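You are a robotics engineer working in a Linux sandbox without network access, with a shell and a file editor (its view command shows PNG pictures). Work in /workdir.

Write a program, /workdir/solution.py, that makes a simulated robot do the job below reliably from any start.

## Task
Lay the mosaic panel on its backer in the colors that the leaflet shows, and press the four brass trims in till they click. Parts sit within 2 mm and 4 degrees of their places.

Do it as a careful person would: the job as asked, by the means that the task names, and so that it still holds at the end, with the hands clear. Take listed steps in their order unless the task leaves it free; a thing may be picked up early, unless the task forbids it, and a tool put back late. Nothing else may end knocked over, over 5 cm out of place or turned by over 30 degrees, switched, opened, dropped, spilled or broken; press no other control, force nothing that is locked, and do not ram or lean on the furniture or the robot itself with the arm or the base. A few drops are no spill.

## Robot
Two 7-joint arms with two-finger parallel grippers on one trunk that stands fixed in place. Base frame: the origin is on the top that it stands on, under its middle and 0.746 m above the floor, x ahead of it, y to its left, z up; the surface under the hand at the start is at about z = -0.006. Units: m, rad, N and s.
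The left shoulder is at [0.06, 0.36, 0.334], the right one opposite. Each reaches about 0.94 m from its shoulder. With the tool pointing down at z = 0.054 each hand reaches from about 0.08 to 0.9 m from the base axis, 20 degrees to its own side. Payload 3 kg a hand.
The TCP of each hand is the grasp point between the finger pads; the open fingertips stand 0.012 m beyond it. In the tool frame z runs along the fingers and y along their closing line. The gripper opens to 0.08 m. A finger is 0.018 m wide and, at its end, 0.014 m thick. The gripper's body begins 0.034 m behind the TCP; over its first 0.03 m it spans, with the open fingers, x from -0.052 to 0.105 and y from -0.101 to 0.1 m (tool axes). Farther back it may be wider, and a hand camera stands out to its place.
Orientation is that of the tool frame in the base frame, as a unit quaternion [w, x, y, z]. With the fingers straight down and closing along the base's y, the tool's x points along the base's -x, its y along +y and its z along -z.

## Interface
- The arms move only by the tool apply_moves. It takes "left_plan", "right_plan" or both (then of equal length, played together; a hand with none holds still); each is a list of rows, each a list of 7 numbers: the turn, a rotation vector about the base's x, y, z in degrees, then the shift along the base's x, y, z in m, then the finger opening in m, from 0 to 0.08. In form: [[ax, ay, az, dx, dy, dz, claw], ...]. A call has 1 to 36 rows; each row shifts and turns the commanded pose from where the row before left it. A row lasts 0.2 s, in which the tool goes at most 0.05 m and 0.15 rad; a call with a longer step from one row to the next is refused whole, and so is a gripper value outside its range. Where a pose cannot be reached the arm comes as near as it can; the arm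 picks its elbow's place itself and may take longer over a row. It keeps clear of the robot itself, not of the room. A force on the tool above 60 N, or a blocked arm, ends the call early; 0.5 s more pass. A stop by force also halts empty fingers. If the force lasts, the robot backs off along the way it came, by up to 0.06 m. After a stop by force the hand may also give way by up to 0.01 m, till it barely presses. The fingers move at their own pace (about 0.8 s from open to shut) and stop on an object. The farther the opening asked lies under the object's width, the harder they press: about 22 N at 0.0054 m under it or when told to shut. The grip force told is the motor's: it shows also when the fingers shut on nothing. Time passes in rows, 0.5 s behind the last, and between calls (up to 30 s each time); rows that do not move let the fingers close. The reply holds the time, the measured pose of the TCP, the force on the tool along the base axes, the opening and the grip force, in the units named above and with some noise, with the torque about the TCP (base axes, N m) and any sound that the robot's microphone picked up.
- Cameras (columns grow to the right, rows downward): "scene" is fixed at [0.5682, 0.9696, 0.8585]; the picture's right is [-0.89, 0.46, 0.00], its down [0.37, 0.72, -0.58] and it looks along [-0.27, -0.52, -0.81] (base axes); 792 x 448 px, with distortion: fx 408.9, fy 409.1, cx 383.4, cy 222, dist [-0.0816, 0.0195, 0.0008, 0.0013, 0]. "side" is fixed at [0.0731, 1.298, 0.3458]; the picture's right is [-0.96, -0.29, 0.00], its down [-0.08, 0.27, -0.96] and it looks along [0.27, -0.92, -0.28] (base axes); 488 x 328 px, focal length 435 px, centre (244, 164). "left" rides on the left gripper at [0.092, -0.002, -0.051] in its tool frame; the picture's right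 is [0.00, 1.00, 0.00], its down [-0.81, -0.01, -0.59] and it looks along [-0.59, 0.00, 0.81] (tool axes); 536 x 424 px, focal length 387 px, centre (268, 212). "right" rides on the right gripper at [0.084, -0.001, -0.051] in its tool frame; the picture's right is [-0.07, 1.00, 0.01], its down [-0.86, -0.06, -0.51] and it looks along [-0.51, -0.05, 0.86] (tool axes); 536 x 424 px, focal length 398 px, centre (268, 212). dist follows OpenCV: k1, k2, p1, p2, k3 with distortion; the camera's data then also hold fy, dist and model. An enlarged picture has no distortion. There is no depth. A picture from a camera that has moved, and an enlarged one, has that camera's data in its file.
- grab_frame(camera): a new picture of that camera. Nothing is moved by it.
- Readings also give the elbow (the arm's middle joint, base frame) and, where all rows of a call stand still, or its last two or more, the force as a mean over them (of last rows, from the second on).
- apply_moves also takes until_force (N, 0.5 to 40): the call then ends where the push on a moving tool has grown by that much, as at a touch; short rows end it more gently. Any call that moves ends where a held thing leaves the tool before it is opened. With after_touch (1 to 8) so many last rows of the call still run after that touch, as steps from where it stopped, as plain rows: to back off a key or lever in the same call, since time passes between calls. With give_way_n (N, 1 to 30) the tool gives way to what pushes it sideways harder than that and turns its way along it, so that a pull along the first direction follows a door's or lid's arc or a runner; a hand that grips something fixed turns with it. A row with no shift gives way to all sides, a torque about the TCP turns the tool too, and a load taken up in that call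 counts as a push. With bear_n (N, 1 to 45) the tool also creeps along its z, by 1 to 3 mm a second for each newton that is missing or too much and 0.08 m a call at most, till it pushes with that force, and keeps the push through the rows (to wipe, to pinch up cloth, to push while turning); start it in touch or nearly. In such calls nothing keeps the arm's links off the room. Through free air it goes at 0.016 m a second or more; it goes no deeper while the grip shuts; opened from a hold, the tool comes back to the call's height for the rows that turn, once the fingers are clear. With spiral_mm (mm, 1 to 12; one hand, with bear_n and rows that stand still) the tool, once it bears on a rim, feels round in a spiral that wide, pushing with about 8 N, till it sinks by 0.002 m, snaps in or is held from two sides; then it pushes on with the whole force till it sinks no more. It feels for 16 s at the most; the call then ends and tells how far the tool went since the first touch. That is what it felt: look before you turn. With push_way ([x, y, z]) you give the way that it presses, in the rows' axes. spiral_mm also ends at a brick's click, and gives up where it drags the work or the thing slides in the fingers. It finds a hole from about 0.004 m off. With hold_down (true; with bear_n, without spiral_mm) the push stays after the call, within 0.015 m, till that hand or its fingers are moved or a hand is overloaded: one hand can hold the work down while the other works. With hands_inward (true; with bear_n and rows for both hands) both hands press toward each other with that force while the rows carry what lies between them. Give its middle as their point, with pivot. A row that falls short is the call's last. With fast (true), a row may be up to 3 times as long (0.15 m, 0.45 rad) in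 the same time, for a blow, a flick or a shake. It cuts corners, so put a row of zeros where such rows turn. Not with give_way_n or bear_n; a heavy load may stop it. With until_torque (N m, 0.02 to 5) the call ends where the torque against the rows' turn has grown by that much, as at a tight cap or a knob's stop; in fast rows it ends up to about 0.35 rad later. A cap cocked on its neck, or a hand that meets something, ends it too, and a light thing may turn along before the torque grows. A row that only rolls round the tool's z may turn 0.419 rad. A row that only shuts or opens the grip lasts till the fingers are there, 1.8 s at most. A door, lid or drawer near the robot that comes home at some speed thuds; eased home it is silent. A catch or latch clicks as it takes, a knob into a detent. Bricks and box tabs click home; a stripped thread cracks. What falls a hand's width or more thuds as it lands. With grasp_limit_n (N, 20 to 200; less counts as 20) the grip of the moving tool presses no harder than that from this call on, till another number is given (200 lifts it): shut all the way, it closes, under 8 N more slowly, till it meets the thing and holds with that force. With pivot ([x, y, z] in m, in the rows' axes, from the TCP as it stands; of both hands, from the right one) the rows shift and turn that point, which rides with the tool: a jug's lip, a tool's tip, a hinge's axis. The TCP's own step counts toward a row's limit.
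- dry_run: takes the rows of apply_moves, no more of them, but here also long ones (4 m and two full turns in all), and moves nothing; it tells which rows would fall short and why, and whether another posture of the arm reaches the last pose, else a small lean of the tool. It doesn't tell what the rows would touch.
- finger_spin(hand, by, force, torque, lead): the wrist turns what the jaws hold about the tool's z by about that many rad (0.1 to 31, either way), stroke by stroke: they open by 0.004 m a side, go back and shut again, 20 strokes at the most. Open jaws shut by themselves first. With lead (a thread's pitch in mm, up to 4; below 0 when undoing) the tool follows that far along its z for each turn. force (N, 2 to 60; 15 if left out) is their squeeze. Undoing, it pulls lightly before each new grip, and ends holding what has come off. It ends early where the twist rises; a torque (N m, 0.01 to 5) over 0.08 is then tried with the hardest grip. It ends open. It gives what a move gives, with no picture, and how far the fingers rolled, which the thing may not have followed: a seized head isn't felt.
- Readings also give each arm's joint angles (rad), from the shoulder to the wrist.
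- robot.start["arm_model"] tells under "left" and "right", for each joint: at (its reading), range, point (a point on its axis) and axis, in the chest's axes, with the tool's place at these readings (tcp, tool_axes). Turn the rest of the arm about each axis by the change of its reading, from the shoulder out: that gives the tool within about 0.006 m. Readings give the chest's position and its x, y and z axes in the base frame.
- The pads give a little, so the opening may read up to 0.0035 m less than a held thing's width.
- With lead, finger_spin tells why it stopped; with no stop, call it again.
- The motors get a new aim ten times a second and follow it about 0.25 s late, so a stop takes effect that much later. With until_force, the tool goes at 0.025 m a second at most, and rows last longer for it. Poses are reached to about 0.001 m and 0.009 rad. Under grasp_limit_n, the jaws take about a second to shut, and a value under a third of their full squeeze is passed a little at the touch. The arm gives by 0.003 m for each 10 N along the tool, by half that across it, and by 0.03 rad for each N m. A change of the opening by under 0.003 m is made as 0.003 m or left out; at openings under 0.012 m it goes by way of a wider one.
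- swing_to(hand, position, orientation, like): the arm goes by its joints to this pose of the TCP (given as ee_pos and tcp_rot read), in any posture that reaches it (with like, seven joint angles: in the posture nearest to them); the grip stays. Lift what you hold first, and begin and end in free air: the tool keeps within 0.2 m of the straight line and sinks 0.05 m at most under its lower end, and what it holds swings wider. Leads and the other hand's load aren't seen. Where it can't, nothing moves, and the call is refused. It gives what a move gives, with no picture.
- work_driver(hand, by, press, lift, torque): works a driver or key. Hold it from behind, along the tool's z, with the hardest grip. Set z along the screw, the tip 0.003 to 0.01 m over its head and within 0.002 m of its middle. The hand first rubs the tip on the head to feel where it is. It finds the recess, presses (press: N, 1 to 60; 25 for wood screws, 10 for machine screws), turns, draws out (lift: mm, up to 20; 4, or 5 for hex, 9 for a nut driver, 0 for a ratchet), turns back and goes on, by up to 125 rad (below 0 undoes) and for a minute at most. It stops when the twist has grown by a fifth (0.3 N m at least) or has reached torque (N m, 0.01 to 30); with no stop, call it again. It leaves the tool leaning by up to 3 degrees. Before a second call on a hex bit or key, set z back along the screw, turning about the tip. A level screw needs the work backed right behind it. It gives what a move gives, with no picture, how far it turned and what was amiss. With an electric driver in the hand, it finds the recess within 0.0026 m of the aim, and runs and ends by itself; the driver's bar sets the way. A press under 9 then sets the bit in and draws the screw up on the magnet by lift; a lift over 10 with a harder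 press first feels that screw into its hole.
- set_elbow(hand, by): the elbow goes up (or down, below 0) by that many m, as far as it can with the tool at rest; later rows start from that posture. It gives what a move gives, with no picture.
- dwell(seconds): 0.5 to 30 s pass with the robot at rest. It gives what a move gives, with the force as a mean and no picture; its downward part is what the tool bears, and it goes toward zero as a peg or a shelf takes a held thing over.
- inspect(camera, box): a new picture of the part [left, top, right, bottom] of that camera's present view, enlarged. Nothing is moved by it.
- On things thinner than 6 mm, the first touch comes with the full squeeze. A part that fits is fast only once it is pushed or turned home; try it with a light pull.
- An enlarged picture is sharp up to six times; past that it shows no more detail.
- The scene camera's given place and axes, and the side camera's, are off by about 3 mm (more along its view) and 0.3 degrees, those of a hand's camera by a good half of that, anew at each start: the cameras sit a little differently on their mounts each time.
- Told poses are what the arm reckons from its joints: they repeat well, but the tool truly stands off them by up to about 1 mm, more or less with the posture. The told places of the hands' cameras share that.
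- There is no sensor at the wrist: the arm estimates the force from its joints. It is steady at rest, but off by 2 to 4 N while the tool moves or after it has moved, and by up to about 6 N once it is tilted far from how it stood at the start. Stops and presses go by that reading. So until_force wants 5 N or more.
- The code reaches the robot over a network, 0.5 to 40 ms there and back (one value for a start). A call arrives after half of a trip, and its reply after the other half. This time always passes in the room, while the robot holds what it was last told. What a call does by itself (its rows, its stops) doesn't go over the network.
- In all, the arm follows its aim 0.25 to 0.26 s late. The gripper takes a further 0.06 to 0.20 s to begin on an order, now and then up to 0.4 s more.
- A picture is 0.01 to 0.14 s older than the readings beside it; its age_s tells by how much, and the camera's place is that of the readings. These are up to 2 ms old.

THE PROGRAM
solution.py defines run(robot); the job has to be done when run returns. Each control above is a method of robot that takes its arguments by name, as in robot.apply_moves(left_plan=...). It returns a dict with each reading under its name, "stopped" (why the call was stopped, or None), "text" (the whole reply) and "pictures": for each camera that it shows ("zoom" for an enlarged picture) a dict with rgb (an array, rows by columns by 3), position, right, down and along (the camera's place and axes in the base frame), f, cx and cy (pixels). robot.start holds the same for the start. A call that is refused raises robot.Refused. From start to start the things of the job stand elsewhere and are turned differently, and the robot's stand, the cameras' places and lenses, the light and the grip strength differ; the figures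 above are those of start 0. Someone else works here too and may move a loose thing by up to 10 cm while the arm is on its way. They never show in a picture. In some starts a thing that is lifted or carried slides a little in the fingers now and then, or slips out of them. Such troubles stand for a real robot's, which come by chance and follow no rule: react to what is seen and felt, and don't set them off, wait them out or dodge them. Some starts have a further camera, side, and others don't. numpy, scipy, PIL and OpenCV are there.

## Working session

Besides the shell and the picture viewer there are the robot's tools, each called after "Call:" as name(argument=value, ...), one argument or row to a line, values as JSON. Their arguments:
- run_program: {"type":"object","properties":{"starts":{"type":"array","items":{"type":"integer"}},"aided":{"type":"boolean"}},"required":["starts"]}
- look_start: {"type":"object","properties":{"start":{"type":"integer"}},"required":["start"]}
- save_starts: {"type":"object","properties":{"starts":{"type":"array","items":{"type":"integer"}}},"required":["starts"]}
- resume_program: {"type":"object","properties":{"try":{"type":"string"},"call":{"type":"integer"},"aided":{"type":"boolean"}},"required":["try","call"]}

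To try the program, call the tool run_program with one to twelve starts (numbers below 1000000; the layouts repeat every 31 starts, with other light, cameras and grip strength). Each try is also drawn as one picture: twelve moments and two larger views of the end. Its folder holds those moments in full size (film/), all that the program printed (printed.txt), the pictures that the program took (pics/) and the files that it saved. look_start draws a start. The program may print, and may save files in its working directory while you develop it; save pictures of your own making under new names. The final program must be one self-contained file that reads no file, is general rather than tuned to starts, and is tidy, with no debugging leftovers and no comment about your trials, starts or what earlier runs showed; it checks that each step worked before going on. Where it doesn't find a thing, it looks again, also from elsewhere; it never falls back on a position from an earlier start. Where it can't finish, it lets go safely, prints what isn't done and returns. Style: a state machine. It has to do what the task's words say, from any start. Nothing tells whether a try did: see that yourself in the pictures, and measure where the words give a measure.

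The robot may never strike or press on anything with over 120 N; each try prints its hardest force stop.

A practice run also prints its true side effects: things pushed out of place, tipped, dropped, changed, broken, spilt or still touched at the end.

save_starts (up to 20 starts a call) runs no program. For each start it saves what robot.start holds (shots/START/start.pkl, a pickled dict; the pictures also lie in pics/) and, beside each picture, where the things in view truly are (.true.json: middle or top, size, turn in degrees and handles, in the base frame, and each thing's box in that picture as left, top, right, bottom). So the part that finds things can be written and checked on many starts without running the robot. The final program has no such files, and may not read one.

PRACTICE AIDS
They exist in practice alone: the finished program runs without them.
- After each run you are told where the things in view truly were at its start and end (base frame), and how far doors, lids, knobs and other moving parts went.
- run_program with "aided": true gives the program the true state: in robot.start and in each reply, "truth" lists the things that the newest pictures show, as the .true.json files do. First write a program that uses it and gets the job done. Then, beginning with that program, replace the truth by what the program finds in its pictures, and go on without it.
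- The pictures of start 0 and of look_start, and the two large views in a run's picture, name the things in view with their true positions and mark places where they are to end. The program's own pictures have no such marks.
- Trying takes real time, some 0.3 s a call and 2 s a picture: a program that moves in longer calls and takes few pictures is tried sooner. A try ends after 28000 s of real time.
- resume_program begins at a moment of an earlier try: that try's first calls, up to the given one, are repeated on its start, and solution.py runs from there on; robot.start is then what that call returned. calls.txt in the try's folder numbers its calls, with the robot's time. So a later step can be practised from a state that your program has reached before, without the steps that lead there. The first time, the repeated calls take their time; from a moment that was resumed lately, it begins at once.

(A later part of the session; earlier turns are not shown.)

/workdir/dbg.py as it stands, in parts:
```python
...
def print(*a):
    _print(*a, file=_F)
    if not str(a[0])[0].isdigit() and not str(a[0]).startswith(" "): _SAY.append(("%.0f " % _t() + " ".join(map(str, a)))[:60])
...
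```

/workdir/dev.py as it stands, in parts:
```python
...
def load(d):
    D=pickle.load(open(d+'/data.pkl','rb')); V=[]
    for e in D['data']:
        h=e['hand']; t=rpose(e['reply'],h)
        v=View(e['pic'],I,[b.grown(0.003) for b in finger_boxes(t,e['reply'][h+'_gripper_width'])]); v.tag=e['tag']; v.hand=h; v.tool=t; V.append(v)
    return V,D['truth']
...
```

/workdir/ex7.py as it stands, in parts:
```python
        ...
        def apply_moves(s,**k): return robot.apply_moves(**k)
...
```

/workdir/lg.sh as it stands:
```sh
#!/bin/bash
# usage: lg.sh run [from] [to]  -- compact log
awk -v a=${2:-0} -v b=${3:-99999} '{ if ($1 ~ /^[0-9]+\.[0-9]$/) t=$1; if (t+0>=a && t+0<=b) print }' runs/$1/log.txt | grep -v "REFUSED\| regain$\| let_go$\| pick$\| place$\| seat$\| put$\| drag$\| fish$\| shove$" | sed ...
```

```bash
cd /workdir && for s in 11 12 0 4 5 10; do echo $s $(grep -h -A2 " seat$" runs/034_start$s/log.txt | grep -o ", [0-9.]* over" | tr -d ',a-z \n' | sed 's/\(\.[0-9]\)/\1 /g') "|" $(grep -A1 " latch$" runs/034_start$s/log.txt | grep -o ", [0-9.]* over" | tr -d ',a-z\n'); done; awk '$2>790 && $2<803' runs/034_start11/calls.txt; awk '$2>1176 && $2<1188' runs/034_start12/calls.txt; grep -A4 " latch$" runs/034_start{0,4,5,10}/log.txt | grep "latch\|CHOOSE\|inspect" | awk '{print $1,$2,$3}' | tr '\n' ' ' | sed 's/runs.034_start//g; s/.log.txt//g'
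```

```text
11 3.5 4.2 4.3 4.1 4.1 3.8 4.1 3.9 4.2 4.1 3.4 4.0 3.9 3.3 3.4 | 4.8 4.8 4.4 4.8 4.1 4.9 4.7 4.9 4.1 5.1 4.8 4.8 4.8 4.9
12 3.6 3.5 3.6 3.5 3.5 3.6 3.8 3.6 3.8 2.9 3.5 2.9 3.5 3.8 3.5 | 4.7 4.5 4.5 4.5
0 3.7 3.6 3.7 3.4 3.7 3.6 3.9 3.6 3.6 3.9 3.7 3.4 3.5 3.5 3.6 | 3.5 3.4 3.3
4 4.0 3.8 3.9 3.8 3.4 3.4 3.8 3.3 3.5 3.7 3.6 3.4 3.4 3.7 3.7 | 4.4 3.4 4.6 4.2
5 4.2 4.3 4.9 4.7 4.6 4.1 4.2 4.3 4.1 4.8 4.7 4.0 4.4 4.7 4.4 | 5.2 5.1 5.6
10 3.7 4.8 4.6 4.6 4.9 4.5 4.6 3.8 4.5 4.0 3.8 4.6 4.6 4.5 3.7 | 4.5 4.7 5.3 5.6
564 790.7 s apply_moves
565 791.6 s apply_moves
566 792.3 s apply_moves
567 793.2 s apply_moves
568 794.7 s apply_moves
569 795.6 s apply_moves
570 796.5 s apply_moves
571 797.4 s apply_moves
572 798.9 s apply_moves
573 799.5 s apply_moves
574 801.7 s apply_moves
575 802.6 s apply_moves
865 1177.0 s apply_moves
866 1177.9 s apply_moves
867 1178.8 s apply_moves
868 1180.4 s apply_moves
869 1181.3 s apply_moves
870 1182.2 s apply_moves
871 1183.1 s apply_moves
872 1184.8 s apply_moves
873 1185.7 s apply_moves
874 1187.9 s apply_moves
0: 916.5 latch 0- 921.6 CHOOSE 0: 949.4 latch 0- 954.7 CHOOSE 0:1020.3 latch  0-1025.8 CHOOSE left 0:1152.4 latch  0-1157.7 CHOOSE left 4: 886.1 latch 4- 891.3 CHOOSE 4: 925.9 latch 4- 931.1 CHOOSE 4:1006.0 latch  4-1011.0 CHOOSE right 4:1056.9 latch  4-1063.0 inspect  5: 924.0 latch 5- 929.4 CHOOSE 5: 975.9 latch 5- 980.9 CHOOSE 5:1006.5 latch  5-1012.8 CHOOSE left 5:1064.1 latch  5-1071.0 inspect  10:1084.7 latch  10-1091.6 CHOOSE right 10:1124.5 latch  10-1130.4 CHOOSE left 10:1177.5 latch  10-1184.4 CHOOSE left 10:1255.2 latch  10-1262.1 CHOOSE left 
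```

```bash
cd /workdir && cat > solution.py <<'E'
import numpy as np
def run(robot):
    h = "right" if robot.start["right_gripper_width"] < 0.004 else "left"
    def show(r): print(r[h+"_ee_pos"], r[h+"_ft_force"], r.get("heard"), r["stopped"] and r["stopped"][:80]); return r
    show(robot.start)
    for i in range(9):
        r = show(robot.apply_moves(**{h+"_plan": [[0,0,0,0,0,-0.002,0]]+[[0]*7]*2}))
        if r.get("heard") or r["stopped"]: break
E
```

```text
(no output)
```

Call:
resume_program(
  try="034_start11",
  call=568,
  aided=true,
)

```text
start 11: the program ran to its end; ended at 802 s after 7 calls; force stops 0; side effects: mosaic short trim1 is still touched; picture: runs/035_start11/film.png
truly, at the start (base frame, m): ribbed backer middle [0.377, -0.051, 0.002], turned -80.0 degrees; long white tile middle [0.313, 0.149, -0.001], turned 85.0 degrees; short black tile middle [0.385, -0.333, -0.001], turned 94.0 degrees; medium brown tile middle [0.198, 0.299, -0.001], turned -83.0 degrees; medium green tile middle [0.363, 0.159, -0.001], turned -95.0 degrees; long brown tile middle [0.195, 0.148, -0.001], turned -70.0 degrees; short white tile middle [0.483, -0.299, -0.001], turned 140.0 degrees; short brown tile middle [0.357, -0.266, -0.001], turned 104.0 degrees; medium white tile middle [0.429, -0.266, -0.001], turned 93.0 degrees; long black tile middle [0.288, 0.291, -0.001], turned 77.0 degrees; long green tile middle [0.436, 0.18, -0.001], turned -89.0 degrees; medium black tile middle [0.349, 0.336, -0.001], turned -91.0 degrees; short brown tile middle [0.099, 0.165, -0.001], turned -78.0 degrees; medium brown tile middle [0.25, 0.145, -0.001], turned 99.0 degrees; short green tile middle [0.108, -0.219, -0.001],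 turned -55.0 degrees; long white tile middle [0.401, 0.308, -0.001], turned 105.0 degrees
truly, at the end (base frame, m): ribbed backer middle [0.354, -0.051, 0.002], turned -79.0 degrees; long white tile middle [0.396, 0.023, 0.011], turned 101.0 degrees; short black tile middle [0.41, -0.053, 0.011], turned 101.0 degrees; medium brown tile middle [0.286, 0.015, 0.011], turned -79.0 degrees; medium green tile middle [0.367, 0.03, 0.011], turned -79.0 degrees; long brown tile middle [0.384, -0.058, 0.011], turned -79.0 degrees; short white tile middle [0.398, -0.134, 0.011], turned 101.0 degrees; short brown tile middle [0.338, 0.038, 0.011], turned 101.0 degrees; medium white tile middle [0.35, -0.026, 0.011], turned 101.0 degrees; long black tile middle [0.367, -0.115, 0.011], turned 101.0 degrees; long green tile middle [0.316, 0.008, 0.011], turned -79.0 degrees; medium black tile middle [0.333, -0.081, 0.011], turned -79.0 degrees; short brown tile middle [0.345, -0.145, 0.011], turned -79.0 degrees; medium brown tile middle [0.423, -0.117, 0.011], turned 101.0 degrees; short green tile middle [0.298, -0.049, 0.011], turned -79.0 degrees; long white tile middle [0.313, -0.125, 0.011], turned 100.0 degrees
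[0.3776, -0.1716, 0.0359] [-3.5, -0.2, 3.8] None stopped in row 5 (right hand): the force on the tool changed by as much as was a
[0.3778, -0.1716, 0.0358] [-4.2, -0.8, 7.6] None None
[0.3776, -0.1714, 0.0358] [-3.7, -2.4, 13.0] None None
[0.3779, -0.1714, 0.0357] [-6.9, -3.0, 19.2] None None
[0.3778, -0.1713, 0.0357] [-6.5, -4.5, 24.7] None None
[0.3779, -0.1713, 0.0356] [-7.9, -5.4, 30.5] None None
[0.378, -0.1712, 0.0355] [-9.2, -6.4, 36.5] None None
[0.3777, -0.1716, 0.0348] [-10.2, -7.6, 39.4] snap None
```

```bash
cd /workdir && for s in 0 4 5 12 3; do echo "== $s"; ./lg.sh 034_start$s | grep -v " true" | grep -B4 -A2 "stopped by force"; done; python - <<'E'
import pickle, numpy as np
np.set_printoptions(precision=3, suppress=True, linewidth=200)
for s,t in ((0,1040),(4,941),(5,474)):
  S = pickle.load(open(f'/workdir/runs/034_start{s}/sw.pkl','rb'))
  for e in [e for e in S if e['t']<t][-1:]: print(s,e['t'], e['hand'], np.array(e['position']), np.array(e['orientation']), e.get('q1'), e['text'].split('\n')[-1][:100])
E
```

```text
== 0
 touch 25.8 over table, 3.4 over lowest
1025.8 CHOOSE left drag None None [0.376 0.386] [-0.015 0. ] lean 0 cost 1.3 cpu 0.3
 #86 backer 0.88 d [-0.3 0.2 0. ] 0.02 deg
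 touch 20.1 over table, 13.3 over lowest
drag: the hand was stopped by force
 #87 backer 0.84 d [-1.3 -0. -0. ] 0.04 deg
1046.6 CHOOSE left drag None None [0.375 0.386] [-0.015 0. ] lean 0 cost 1.2 cpu 0.3
== 4
 925.9 latch
 touch 26.9 over table, 3.4 over lowest
 931.1 CHOOSE right pick brass long trim of step 8 long trim [ 0.252 -0.067] [ 0.048 -0.027] lean 0 cost 0.4 cpu 0.1
 #68 box 0.88 d [ 1.4 -0.7 0. ] [ 0. -0. 0.1]
pick: the hand was stopped by force
 #69 backer 0.83 d [-0.2 -0.3 -0. ] 0.04 deg
 #72 stray brass 250 0.94 ([ 0.252, -0.067, 0.007]), 'yaw 85 tilt 7 h 15')
== 5
 width -1.0
 touch 6.3 over table, 7.8 over lowest
 454.4 CHOOSE left pick brown long tile of step 3 long tile [0.39 0.371] [-0.002 -0.346] lean 0 cost 1.0 cpu 0.1
 #45 box 0.96 d [-0.9 0.5 0. ] [ 0. -0. 0.9]
pick: the hand was stopped by force
 #46 backer 0.88 d [-0.8 -0.5 -0. ] -0.19 deg
 #49 stray brown 92 0.95 ([0.389, 0.37 , 0.005]), 'yaw 83 tilt 1 h 9')
== 12
 291.9 survey
 parts 18 of 18, cpu 13.8
 334.9 CHOOSE left pick None short tile [0.277 0.659] [0.033 0.087] lean 0 cost 0.7 cpu 0.5
 #50 box 0.79 d [0.8 0.5 0. ] [ 0. -0. 0.]
pick: the hand was stopped by force
 #51 backer 0.90 d [ 0.5 -0.3 -0. ] 0.03 deg
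 #54 stray black 49 0.80 ([0.276, 0.66 , 0.004]), 'yaw 108 tilt 1 h 10')
== 3
 #54 backer 0.63 d [ 0.6 1.1 -0. ] -0.04 deg
 473.9 find
 485.6 CHOOSE left shove None short trim [0.416 0.589] [ 0.014 -0.001] lean 0 cost 0.2 cpu 1.2
 touch 29.9 over table, 8.2 over lowest
shove: the hand was stopped by force
 #59 backer 0.67 d [ 0.9 -0. -0. ] -0.15 deg
 #59 backer 0.67 d [ 0.9 -0. -0. ] -0.15 deg
 503.2 find
 #64 stray brass 139 0.97 ([0.417, 0.59 , 0.02 ]), 'yaw -5 tilt 1 h 17')
 520.8 CHOOSE left shove None short trim [0.417 0.59 ] [ 0.014 -0.001] lean 0 cost 0.1 cpu 0.7
 touch 29.6 over table, 9.2 over lowest
shove: the hand was stopped by force
 #65 backer 0.68 d [ 0.6 -0.6 -0. ] -0.11 deg
 #65 backer 0.68 d [ 0.6 -0.6 -0. ] -0.11 deg
0 1033.7 left [0.376 0.386 0.038] [-0.    -0.252  0.968  0.   ] [ 0.37   0.225 -0.237  2.875  0.846  0.072 -0.195] chest axes: [[1.0, -0.0001, 0.0], [0.0001, 1.0, 0.0], [0.0, 0.0, 1.0]]
4 936.0 right [ 0.253 -0.068  0.026] [ 0.    -0.676  0.737  0.   ] [ 0.981  0.283  0.002  2.827 -0.023  0.031 -0.482] chest axes: [[1.0, 0.0, 0.0], [0.0, 1.0, 0.0], [0.0, 0.0, 1.0]]
5 469.5 left [0.389 0.37  0.03 ] [ 0.     0.747  0.665 -0.   ] [-0.03   0.241 -0.007  2.89  -0.028  0.01  -1.691] chest axes: [[1.0, -0.0001, 0.0], [0.0001, 1.0, 0.0], [0.0, 0.0, 1.0]]
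```

```bash
cd /workdir && awk '$2>468 && $2<476' runs/034_start5/calls.txt; sed -n 60,118p src/b_kin.py; python - <<'E'
import pickle, numpy as np, glob
np.set_printoptions(precision=3, suppress=True, linewidth=200)
S = pickle.load(open(f'/workdir/runs/034_start12/sw.pkl','rb'))
for e in [e for e in S if 335<e['t']<348]: print(e['t'], e['hand'], np.array(e['position']), e.get('q1'))
Q=[]
for f in glob.glob('runs/03[04]*/sw.pkl')+glob.glob('runs/02[78]*/sw.pkl'):
    Q+=[e['q1'] for e in pickle.load(open(f,'rb')) if 'q1' in e and e['position'][2]<0.04]
Q=np.array(Q); print(len(Q), np.histogram(Q[:,5],[-1,-.3,-.15,-.05,0,.05,.1,.15,.2,.3,.5,2]))
E
```

```text
326 468.8 s swing_to
327 469.5 s apply_moves
328 469.6 s grab_frame
329 471.0 s swing_to
330 474.1 s apply_moves
331 475.0 s apply_moves
        for _ in range(rounds):
            points, axes, at, facing = self.forward(q)
            error = np.c_[pos - at, 0.3 * turn_vector(rot @ facing.transpose(0, 2, 1))]
            reached = np.abs(error).max(1) < 2e-4
            if reached.all():
                break
            jac = np.concatenate([np.cross(axes, at[:, None] - points), 0.3 * axes], 2)
            for _ in range(2):
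                gram = jac.transpose(0, 2, 1) @ jac + 1e-4 * np.eye(6)
                step = (jac @ np.linalg.solve(gram, error[..., None]))[..., 0]
                stuck = ((q <= self.low + margin) & (step < 0)) | ((q >= self.high - margin) & (step > 0))
                jac[stuck] = 0
            step *= 0.4 / np.maximum(0.4, np.abs(step).max(1, keepdims=True))
            q = np.clip(q + step, self.low + margin, self.high - margin)
        return q, reached

    def postures(self, pose):
        """The postures that reach a pose: elbow up, elbow swung out, and forearm rolled over for close work."""
        if np.linalg.norm((pose.pos - self.shoulder)[:2]) > 0.95:
            return np.zeros((0, 7))
        bearing = self.sense * np.arctan2(*(pose.pos - self.shoulder)[1::-1])
        middle = (self.low[6] + self.high[6]) / 2
        seeds = np.array([[bearing - 0.8 * s, 0.3 - 0.7 * abs(s), s, 2.2 + 0.4 * abs(s), 0.8 * s, 0.6, middle]
                          for s in (0, -0.6, 0.6, -1.3, 1.3)]
                         + [[bearing + 0.3 * np.sin(s), 0.3, 0.15 * s, 2.8, s, -0.1, middle]
                            for s in (-2.6, -2.0, -1.3, 1.3, 2.0, 2.6)])
        _, axes, _, rot = self.forward(seeds)
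        seeds[:, 6] += wrap(pose.yaw - np.arctan2(rot[:, 1, 0], rot[:, 0, 0])) * np.sign(axes[:, 6, 2])
        q, reached = self.solve(pose.pos, pose.rot, seeds)
        return q[reached]

    def strain(self, q):
        """How awkward postures are: twisted, stretched out or near the ends of the joints."""
        q = np.atleast_2d(q)
        slack = np.minimum(q - self.low, self.high - q)
        return (q[:, 2] ** 2 + 0.25 * q[:, 4] ** 2 + (np.clip(1 - slack / 0.25, 0, 1) ** 2).sum(1)
                + 2 * np.clip(1.2 - q[:, 3], 0, None))

    def balls(self, q, load):
        """Centres and radii of balls that cover the arm, then the hand; fingertips and load have no radius."""
        p, a, pos, rot = self.forward(q)
        forearm = p[:, 4] + a[:, 4] * np.sum((p[:, 3] - p[:, 4]) * a[:, 4], 1, keepdims=True) * 0.8
        links = ((p[:, 0] - 0.072 * a[:, 1], p[:, 0] + 0.072 * a[:, 1], 3, 0.064),
                 (p[:, 0], p[:, 2], 5, 0.064),
                 (p[:, 3] - 0.058 * a[:, 3], p[:, 3] + 0.058 * a[:, 3], 3, 0.06),
                 (forearm, p[:, 4], 6, 0.06),
                 (p[:, 4] - 0.075 * a[:, 5], p[:, 4] + 0.075 * a[:, 5], 2, 0.066))
        centres = [np.linspace(start, end, n, axis=1) for start, end, n, _ in links]
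        hand = np.vstack([HAND_BALLS, np.pad(load.corners(), ((0, 0), (0, 1)))]) if load else HAND_BALLS
        radii = np.concatenate([[r] * n for _, _, n, r in links] + [hand[:, 3]])
        return np.concatenate(centres + [pos[:, None] + hand[:, :3] @ rot.transpose(0, 2, 1)], 1), radii

    def foot_balls(self):
        """Balls (x, y, z, radius) that cover the arm's fixed column and the space that the robot keeps round it."""
        foot = np.array([[0, 0, 0.02, 0.11], [-0.06, 0, 0.02, 0.128], [0, 0, 0.07, 0.108], [0, 0, 0.12, 0.104],
                         [0, 0, 0.17, 0.098], [0, 0, 0.22, 0.09], [0, 0, 0.28, 0.095]])
        return foot + [*self.shoulder[:2], 0, 0]


337.5 left [0.363 0.326 0.275] [-0.093 -0.742  0.211  2.88   0.175  0.998  0.785]
339.7 left [0.329 0.627 0.095] [-0.45   0.122 -0.223  2.639 -0.627  0.67  -0.609]
343.0 left [0.292 0.603 0.129] [-0.588 -0.183 -0.253  2.93  -0.112  0.386 -1.045]
344.5 left [0.276 0.66  0.031] [-0.955  0.284  0.009  2.773  0.017  0.087 -0.658]
716 (array([  0,  12,  46,  37,  54,  89,  58,  42,  63, 181, 134]), array([-1.  , -0.3 , -0.15, -0.05,  0.  ,  0.05,  0.1 ,  0.15,  0.2 ,  0.3 ,  0.5 ,  2.  ]))
```

```bash
cd /workdir && ls && wc -l src/*.py && cat src/a_base.py src/c_motion.py
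```

```text
am.py
build.sh
cal.pkl
dbg.py
dbg_side.py
dev.py
dims.py
dims2.py
dryq.pkl
ed.py
ex1.py
ex10.py
ex11.py
ex12.py
ex2.py
ex3.py
ex4.py
ex5.py
ex6.py
ex7.py
ex8.py
ex9.py
lay.pkl
lg.sh
lib0.py
log.txt
m1.png
m2.png
mklay.py
mock.py
mont.py
o1.txt
o2.txt
o30.txt
o42.pkl
ov.py
ov0.png
ov1.png
ov2.png
ov2.py
ov3.png
pics
runs
shots
showd.py
solution.py
src
start0
t1.py
t10.py
t11.py
t12.py
t13.py
t14.py
t15.py
t16.py
t17.py
t18.py
t19.py
t2.py
t20.py
t21.py
t22.py
t23.py
t24.py
t25.py
t26.py
t27.py
t28.py
t29.py
t3.py
t30.py
t31.py
t32.py
t33.py
t34.py
t35.py
t36.py
t37.py
t38.py
t39.py
t4.py
t40.py
t41.py
t42.py
t43.py
t44.py
t45.py
t46.py
t47.py
t48.py
t49.py
t5.py
t50.py
t51.py
t52.py
t53.py
t54.py
t6.py
t7.py
t8.py
t9.py
tdraw.py
tplan.py
ways.pkl
   153 src/a_base.py
   118 src/b_kin.py
   317 src/c_motion.py
   123 src/d_kit.py
   372 src/e_vision.py
   207 src/f_find.py
   301 src/g_plan.py
   536 src/h_job.py
  2127 total
"""Lays the mosaic panel as its leaflet shows it and presses the four brass trims home.

The file has five parts: geometry, arm kinematics, vision, planning, and the
state machine (class Job) that does the work. Units are m, rad, N and s.
"""
import itertools
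import math
from collections import Counter
from contextlib import suppress
from dataclasses import dataclass, replace
from functools import cache, cached_property

import cv2
import numpy as np
from scipy import ndimage
from scipy.optimize import linear_sum_assignment
from scipy.sparse.csgraph import dijkstra
from scipy.spatial.transform import Rotation

MM = 1e-3
UP = np.array([0.0, 0.0, 1.0])
HANDS = ("left", "right")


# --------------------------------------------------------------------------
# Geometry
# --------------------------------------------------------------------------

def turn(vector):
    """Rotation matrix of a rotation vector."""
    return cv2.Rodrigues(np.asarray(vector, float))[0]


def turn_z(angle):
    c, s = np.cos(angle), np.sin(angle)
    return np.array([[c, -s, 0.0], [s, c, 0.0], [0.0, 0.0, 1.0]])


def turn_vector(rot):
    return Rotation.from_matrix(rot).as_rotvec()


def wrap(angle, period=2 * np.pi):
    return (angle + period / 2) % period - period / 2


@dataclass(frozen=True, eq=False)
class Pose:
    pos: np.ndarray
    rot: np.ndarray

    def __mul__(self, other):
        return Pose(self.pos + self.rot @ other.pos, self.rot @ other.rot)

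    def inverse(self):
        return Pose(-self.rot.T @ self.pos, self.rot.T)

    def to_world(self, points):
        return np.asarray(points) @ self.rot.T + self.pos

    def to_local(self, points):
        return (np.asarray(points) - self.pos) @ self.rot

    def shifted(self, by):
        return Pose(self.pos + by, self.rot)

    def raised(self, by):
        return self.shifted(by * UP)

    def nudged(self, step):
        """Shifted by step[:3] and turned by step[3:6], both in its own axes."""
        return self * Pose(np.asarray(step[:3], float), turn(step[3:6]))

    @property
    def yaw(self):
        return float(np.arctan2(self.rot[1, 0], self.rot[0, 0]))

    @property
    def tilt(self):
        return float(np.arccos(min(1.0, abs(self.rot[2, 2]))))


def flat_pose(x, y, z, yaw):
    return Pose(np.array([x, y, z], float), turn_z(yaw))


def tool_pose(pos, yaw, lean=0.0):
    """Fingers down, the camera's side facing yaw; lean tips the wrist toward that side."""
    return Pose(np.asarray(pos, float), turn_z(yaw) @ turn([0, lean, 0]) @ np.diag([1.0, -1.0, -1.0]))


def grid(pose, half_x, half_y, step):
    """Points that cover a rectangle in the pose's x-y plane; rows run along y, columns along x."""
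    nx, ny = int(half_x / step), int(half_y / step)
    x, y = np.meshgrid(np.arange(-nx, nx + 1) * step, np.arange(-ny, ny + 1) * step)
    return pose.to_world(np.stack([x, y, 0 * x], -1))


CORNERS = np.array(list(itertools.product((-0.5, 0.5), repeat=3)))


@dataclass(frozen=True, eq=False)
class Box:
    """A cuboid about its middle: x is its length, y its width, z its height."""
    pose: Pose
    size: np.ndarray

    def corners(self):
        return self.pose.to_world(CORNERS * self.size)

    def grown(self, margin):
        return Box(self.pose, self.size + 2 * np.asarray(margin))

    def shifted(self, by):
        return Box(self.pose.shifted(by), self.size)

    def rolled(self, quarters):
        """The same cuboid with its axes turned by an odd number of quarter turns about its length."""
        return Box(self.pose.nudged([0, 0, 0, quarters * np.pi / 2, 0, 0]), self.size[[0, 2, 1]])

    def levelled(self):
        return Box(flat_pose(*self.pose.pos, self.pose.yaw), self.size)

    @cached_property
    def radius(self):
        return math.hypot(*self.size[:2]) / 2

    @property
    def top(self):
        return float(self.corners()[:, 2].max())

    @property
    def bottom(self):
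        return float(self.corners()[:, 2].min())

    def gap(self, other):
        """Clearance between two level boxes seen from above (below 0: they overlap)."""
        axes = np.hstack([self.pose.rot[:2, :2], other.pose.rot[:2, :2]])
        halves = np.concatenate([self.size[:2], other.size[:2]]) / 2
        return float((np.abs((other.pose.pos - self.pose.pos)[:2] @ axes) - halves @ np.abs(axes.T @ axes)).max())

    def contains(self, points):
        return np.all(np.abs(self.pose.to_local(points)) < self.size / 2, -1)

    def hides(self, eye, points):
        """Which of the points lie in or behind the box as seen from the eye."""
        start = self.pose.to_local(eye)
        way = self.pose.to_local(points) - start + 1e-12
        t1, t2 = (-self.size / 2 - start) / way, (self.size / 2 - start) / way
        enter, leave = np.minimum(t1, t2).max(-1), np.maximum(t1, t2).min(-1)
        return (enter < leave) & (enter < 1) & (leave > 0)


# The camera mast between the arms, as balls (x, y, z, radius).
MAST_BALLS = np.array([[0, 0, 0.03, 0.056], [0.042, 0, 0.095, 0.04], [-0.07, 0, 0.1, 0.05]]
                      + [[-0.1 * z, 0, z, 0.022] for z in np.arange(0.13, 0.9, 0.05)])
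STAND_TOP, STAND_SLOPE, STAND_RECESS = 0.31, 0.45, 0.032    # outline that covers a leaflet stand, front or back
NEIGHBOURS_TOP = 0.19                                       # covers the things of the jobs on either side
PASSING_HEIGHT = 0.038                                      # over the table: clears the finished panel
HOVER = 21 * MM                                             # the hand pauses this far over its work
PLAY = 3 * MM                                               # between an open finger and the part
GIVE = 0.33 * MM                                            # of the arm, for each newton
PARKED = np.array([-1.3, -0.2, 0.0, 2.0, 0.0, 1.34, -1.3])


class Setback(Exception):
    """A step did not work out; the state machine looks again and tries anew."""


class OutOfReach(Setback):
    """An arm cannot go where it was meant to."""


def shortest_way(nodes, passable):
    """The postures on the quickest way from the first node to the second, or None."""
    cost = np.abs(nodes[:, None] - nodes).max(2) + 0.6
    verdict = cache(lambda a, b: passable(nodes[a], nodes[b]))
    while True:
        distance, before = dijkstra(cost, indices=0, return_predecessors=True)
        if np.isinf(distance[1]):
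            return None
        way = [1]
        while way[0] != 0:
            way.insert(0, int(before[way[0]]))
        blocked = next((leg for leg in itertools.pairwise(way) if not verdict(*leg)), None)
        if blocked is None:
            return nodes[way[1:]]
        cost[blocked] = np.inf


class Room:
    """What the arms must keep clear of: the table, the stands behind the work, other jobs, the robot."""

    def __init__(self):
        self.table = 0.0                          # its height
        self.foot_y, self.foot_x = np.array([-1.0, 1.0]), np.array([0.4, 0.4])
        self.ends = (0.0, 0.0)                    # of this job's place along the table; beyond them the arms stay high

    def along(self, points):
        """How far along the table points lie."""
        way = np.array([self.foot_x[-1] - self.foot_x[0], self.foot_y[-1] - self.foot_y[0], 0])
        return points @ way / np.linalg.norm(way)

    def inside(self, points):
        """How far points lie from the nearer end of this job's place (below 0: beyond it)."""
        along = self.along(points)
        return np.minimum(along - self.ends[0], self.ends[1] - along)

    def foot(self, y):
        """How far ahead the stands begin."""
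        return np.interp(y, self.foot_y, self.foot_x)

    def stand_gap(self, box):
        """How far before the stands a box lies."""
        x, y, _ = box.corners().T
        return float((self.foot(y) - x).min())

    def clearance(self, model, q, load, other, other_q):
        """Room to spare for each posture in q, with a load in the hand and the other arm in posture other_q."""
        centres, radii = model.balls(q, load)
        x, y, z = centres[..., 0], centres[..., 1], centres[..., 2] - self.table
        ahead = self.foot(y) + np.minimum(STAND_SLOPE * z, STAND_RECESS) - x
        spare = (np.minimum.reduce([np.maximum(ahead, z - STAND_TOP), np.where(radii > 0, z - 0.022, np.inf),
                                    np.maximum(self.inside(centres), z - NEIGHBOURS_TOP)]) - radii).min(1)
        other_centres, other_radii = other.balls(other_q, None)
        fixed = np.vstack([np.c_[other_centres[0], other_radii], MAST_BALLS])
        feet = np.vstack([model.foot_balls(), other.foot_balls()])
        for balls, first, margin in ((fixed, 0, 0.012), (feet, 11, 0)):
            mine = centres[:, first:]
            squared = (mine ** 2).sum(2)[..., None] - 2 * mine @ balls[:, :3].T + (balls[:, :3] ** 2).sum(1)
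            gaps = np.sqrt(np.abs(squared)) - radii[first:, None] - balls[:, 3]
            spare = np.minimum(spare, gaps.min((1, 2)) - margin)
        gaps = np.linalg.norm(centres[:, 17:, None] - centres[:, None, :6], axis=3) - radii[17:, None] - radii[:6]
        return np.minimum(spare, gaps.min((1, 2)) - 0.012)


class Arm:
    """Moves one arm and keeps its newest readings."""

    def __init__(self, robot, name, room):
        start = robot.start
        chest = Pose(np.array(start["chest position"]), np.array(start["chest axes"]).T)
        self.robot, self.name, self.room = robot, name, room
        self.model = ArmModel(start["arm_model"][name], chest)
        self.other = None
        self.reply = start
        self.opening = FULL_OPEN
        self.load = None                              # the held part as a box in the tool frame
        self.camera = self.pose.inverse() * camera_pose(start["pictures"][name])
        self.mount = Pose(np.zeros(3), np.eye(3))     # the camera's true pose in its told one
        self.clicks = 0                               # heard while this arm moved
        self.barred = np.zeros((0, 7))                # postures that the arm could not get to

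    @property
    def pose(self):
        w, x, y, z = self.reply[self.name + "_tcp_rot"]
        return Pose(np.array(self.reply[self.name + "_ee_pos"]), Rotation.from_quat([x, y, z, w]).as_matrix())

    @property
    def joints(self):
        return np.array(self.reply[self.name + "_joint angles"])

    @property
    def width(self):
        return self.reply[self.name + "_gripper_width"]

    @property
    def holds(self):
        """Whether the fingers have shut on something."""
        return self.opening == 0 and self.width > 4 * MM

    @property
    def tip(self):
        """The height of the fingertips."""
        return float(self.pose.to_world(TIP * UP)[2])

    @property
    def passing_height(self):
        """How high the hand and its load are carried: a long load higher, as it may come to hang askew."""
        return self.room.table + PASSING_HEIGHT + (0.1 * self.load.size[0] if self.load else 0)

    def clearance(self, q, other_q=PARKED):
        return self.room.clearance(self.model, q, self.load, self.other.model, other_q)

    def postures(self, poses, margin=0.0):
        """The postures at the last of some nearby poses from which all are reached, and their strain."""
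        q = self.model.postures(poses[0])
        strain = np.zeros(len(q))
        for pose in poses:
            if len(q):
                q, reached = self.model.solve(pose.pos, pose.rot, q)
                barred = (np.abs(q[:, None] - self.barred).max(2) < 0.12).any(1)
                free = reached & ~barred & (self.clearance(q) > margin)
                q, strain = q[free], np.maximum(strain, self.model.strain(q))[free]
        return q, strain

    def vantage(self, point, distance, yaw, lean):
        """The postures that turn the camera on a point, and their strain."""
        tool = tool_pose(point, yaw, lean)
        return self.postures([tool.shifted(point - (tool * self.camera).to_world([0, -0.12 * distance, distance]))])

    def snap(self):
        self.play(self.rows())
        picture = self.robot.grab_frame(camera=self.name)["pictures"][self.name]
        return View(picture, self.mount, [box.grown(3 * MM) for box in finger_boxes(self.pose, self.width)])

    def take(self, reply):
        self.reply = reply
        if any(word in str(reply.get("heard")) for word in ("click", "snap")):
            self.clicks, self.load = self.clicks + 1, None          # what has clicked must not be lifted again
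        if "passed its limit" in str(reply["stopped"]):
            raise Setback("the hand was stopped by force")
        return reply["stopped"]

    # Straight moves

    def play(self, rows, **options):
        rows = [[float(v) for v in row] for row in rows]
        for first in range(0, len(rows), 36):
            if self.take(self.robot.apply_moves(**{self.name + "_plan": rows[first:first + 36]}, **options)):
                break
        return self.reply["stopped"]

    def rows(self, shift=(0, 0, 0), speed=0.15):
        count = max(1, int(np.ceil(np.linalg.norm(shift) / (0.2 * speed))))
        return [[0, 0, 0, *np.divide(shift, count), self.opening]] * count

    def rise(self, by):
        self.play(self.rows(by * UP))

    def advance(self, by):
        """Move along the fingers."""
        self.play(self.rows(by * self.pose.rot[:, 2], speed=0.05))

    def roll(self, vector, point):
        """Turn the hand slowly by a rotation vector about a point."""
        self.play([[*np.degrees(vector) / 12, 0, 0, 0, self.opening]] * 12, pivot=(point - self.pose.pos).tolist())

    def rise_to(self, tip):
        """Bring the fingertips to a height; after a touch the arm is sprung, so it may take a second step."""
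        for _ in range(3):
            if abs(tip - self.tip) > 0.55 * MM:
                self.rise(tip - self.tip)

    def sink(self, lowest):
        """Feel down with the fingertips to a height; tells whether the hand met something on the way."""
        return bool(self.play(self.rows((lowest - self.tip) * UP, speed=0.01), until_force=6))

    def touch(self, lowest):
        """Feel down till the hand meets something; gives the height of the fingertips there."""
        if not self.sink(lowest):
            raise Setback("the fingers felt nothing under them")
        return self.tip

    def press(self, force):
        """From a touch on, press harder by that force."""
        self.play(self.rows(-force * GIVE * UP, speed=0.01))

    def set_fingers(self, opening):
        if opening != self.opening:
            self.opening = float(min(opening, FULL_OPEN))
            self.play(self.rows())

    # Moves by the joints

    def passable(self, start, goal):
        """Whether the direct swing between two postures is free and passes over all that lies on the table."""
        q = np.linspace(start, goal, 3 + int(np.abs(goal - start).max() / 0.05))
        _, _, pos, rot = self.model.forward(q)
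        low_points = np.vstack([FINGER_TIPS, self.load.corners()]) if self.load else FINGER_TIPS
        lowest = pos[:, 2] + (rot[:, 2] @ low_points.T).min(1)
        from_ends = np.linalg.norm(pos[:, None] - pos[[0, -1]], axis=2) + 0.05 * np.linalg.norm(
            rot[:, None, :, 0] - rot[[0, -1], :, 0], axis=2)
        floor = np.minimum(self.passing_height, (lowest[[0, -1]] - 3 * MM + 0.3 * from_ends).min(1))
        if np.any(lowest < floor) or rot[:, 2, 2].max() > -0.6:
            return False
        spare = self.clearance(q, self.other.joints)
        return bool(np.all(spare > min(0, spare[0] - MM, spare[-1] - MM) + np.minimum(0.06 * from_ends.min(1), 0.012)))

    def steps_from(self, q, toward, chance):
        """Random postures not far from those in q, with the hand about upright; an empty hand tends upward."""
        along, twist, follow, stray = chance.uniform(0, 1, (4, len(q), 1))
        seeds = q + 0.6 * along * (toward - q) + twist * chance.normal(0, 0.4, q.shape)
        pos, (_, _, ahead, rot) = self.model.forward(q)[2], self.model.forward(seeds)
        pos += follow * (ahead - pos) + 0.12 * stray * chance.normal(0 if self.load else UP, 1, pos.shape)
        pos[:, 2] = np.maximum(pos[:, 2], self.passing_height + 0.035)
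        upright = np.array([tool_pose(UP, Pose(UP, facing).yaw).rot for facing in rot])
        return self.model.solve(pos, upright, seeds, rounds=6, margin=0.06)[0]

    def detours(self, goal):
        """Sets of postures by way of which goal is reached: random trees grow from both ends till they meet."""
        trees, chance = [[[self.joints]], [[goal]]], np.random.default_rng(len(self.barred))
        for _ in range(120):
            trees.sort(key=len)
            ends, far_ends = (np.array([branch[-1] for branch in tree]) for tree in trees)
            roots = chance.integers(len(ends), size=20)
            steps = self.steps_from(ends[roots], chance.choice(far_ends, 20), chance)
            for root, q, spare in zip(roots, steps, self.clearance(steps, self.other.joints)):
                if spare > 0.01 and self.passable(ends[root], q):
                    trees[0].append(trees[0][root] + [q])
                    far = np.linalg.norm(far_ends - q, axis=1).argmin()
                    if self.passable(q, far_ends[far]):
                        yield trees[0][-1][1:] + trees[1][far][1:]

    def way_to(self, goal):
        """Postures that lead to goal by free swings, or None."""
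        if self.passable(self.joints, goal):
            return [goal]
        stops = [q for detour in itertools.islice(self.detours(goal), 6) for q in detour]
        return shortest_way(np.array([self.joints, goal, *stops]), self.passable)

    def swing(self, goal, splits=3):
        """Swing straight in the joints, in legs short enough for swing_to. Tells whether the arm got there."""
        start, pose = self.joints, self.model.pose_at(goal)
        pos = self.model.forward(np.linspace(start, goal, 9))[2]
        if np.linalg.norm(pos - np.linspace(pos[0], pos[-1], 9), axis=1).max() < 0.12:
            x, y, z, w = Rotation.from_matrix(pose.rot).as_quat().tolist()
            with suppress(self.robot.Refused):
                if self.take(self.robot.swing_to(hand=self.name, position=pose.pos.tolist(),
                                                 orientation=[w, x, y, z], like=goal.tolist())):
                    raise Setback(self.reply["stopped"])
                return True
        return splits > 0 and self.swing((start + goal) / 2, splits - 1) and self.swing(goal, splits - 1)

    def travel(self, goal):
        way = self.way_to(goal)
        if way is None or not all(map(self.swing, way)):
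            self.barred = np.vstack([self.barred, goal])
            raise OutOfReach("there is no free way for the arm")

    def park(self):
        if np.abs(self.joints - PARKED).max() > 0.2:
            self.travel(PARKED)

    def go(self, goal):
        """Travel with the other arm out of the way."""
        self.other.park()
        self.travel(goal)

    def posture(self, pose, like):
        """The posture at a pose that is like the given one."""
        q, reached = self.model.solve(pose.pos, pose.rot, like, margin=0.01)
        if not reached[0] or self.clearance(q)[0] < -3 * MM:
            raise OutOfReach("the hand has no room there")
        return q[0]

    def aim(self, pose, like):
        self.go(self.posture(pose, like))

    def bring(self, goal, like):
        """Bring the load to hover over a goal, if possible from straight above."""
        tool = goal.pose * self.load.pose.inverse()
        with suppress(OutOfReach):
            self.aim(tool.raised(self.passing_height + 6 * MM - goal.bottom), like)
        self.aim(tool.raised(HOVER), like)

    def set_down(self, goal, like):
        """Bring the load down on the table; one that has turned in the fingers is pressed level there."""
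        self.bring(goal, like)
        expected = self.tip - HOVER
        if self.holds and self.touch(expected - 8 * MM) > expected + 6 * MM:
            self.play(self.rows() * 10, bear_n=14)
        if not self.holds or self.tip > expected + 12 * MM:
            raise Setback("the part did not come down on the table")

    def release(self):
        self.load = None
        self.set_fingers(self.width + 2 * PLAY + MM)
```

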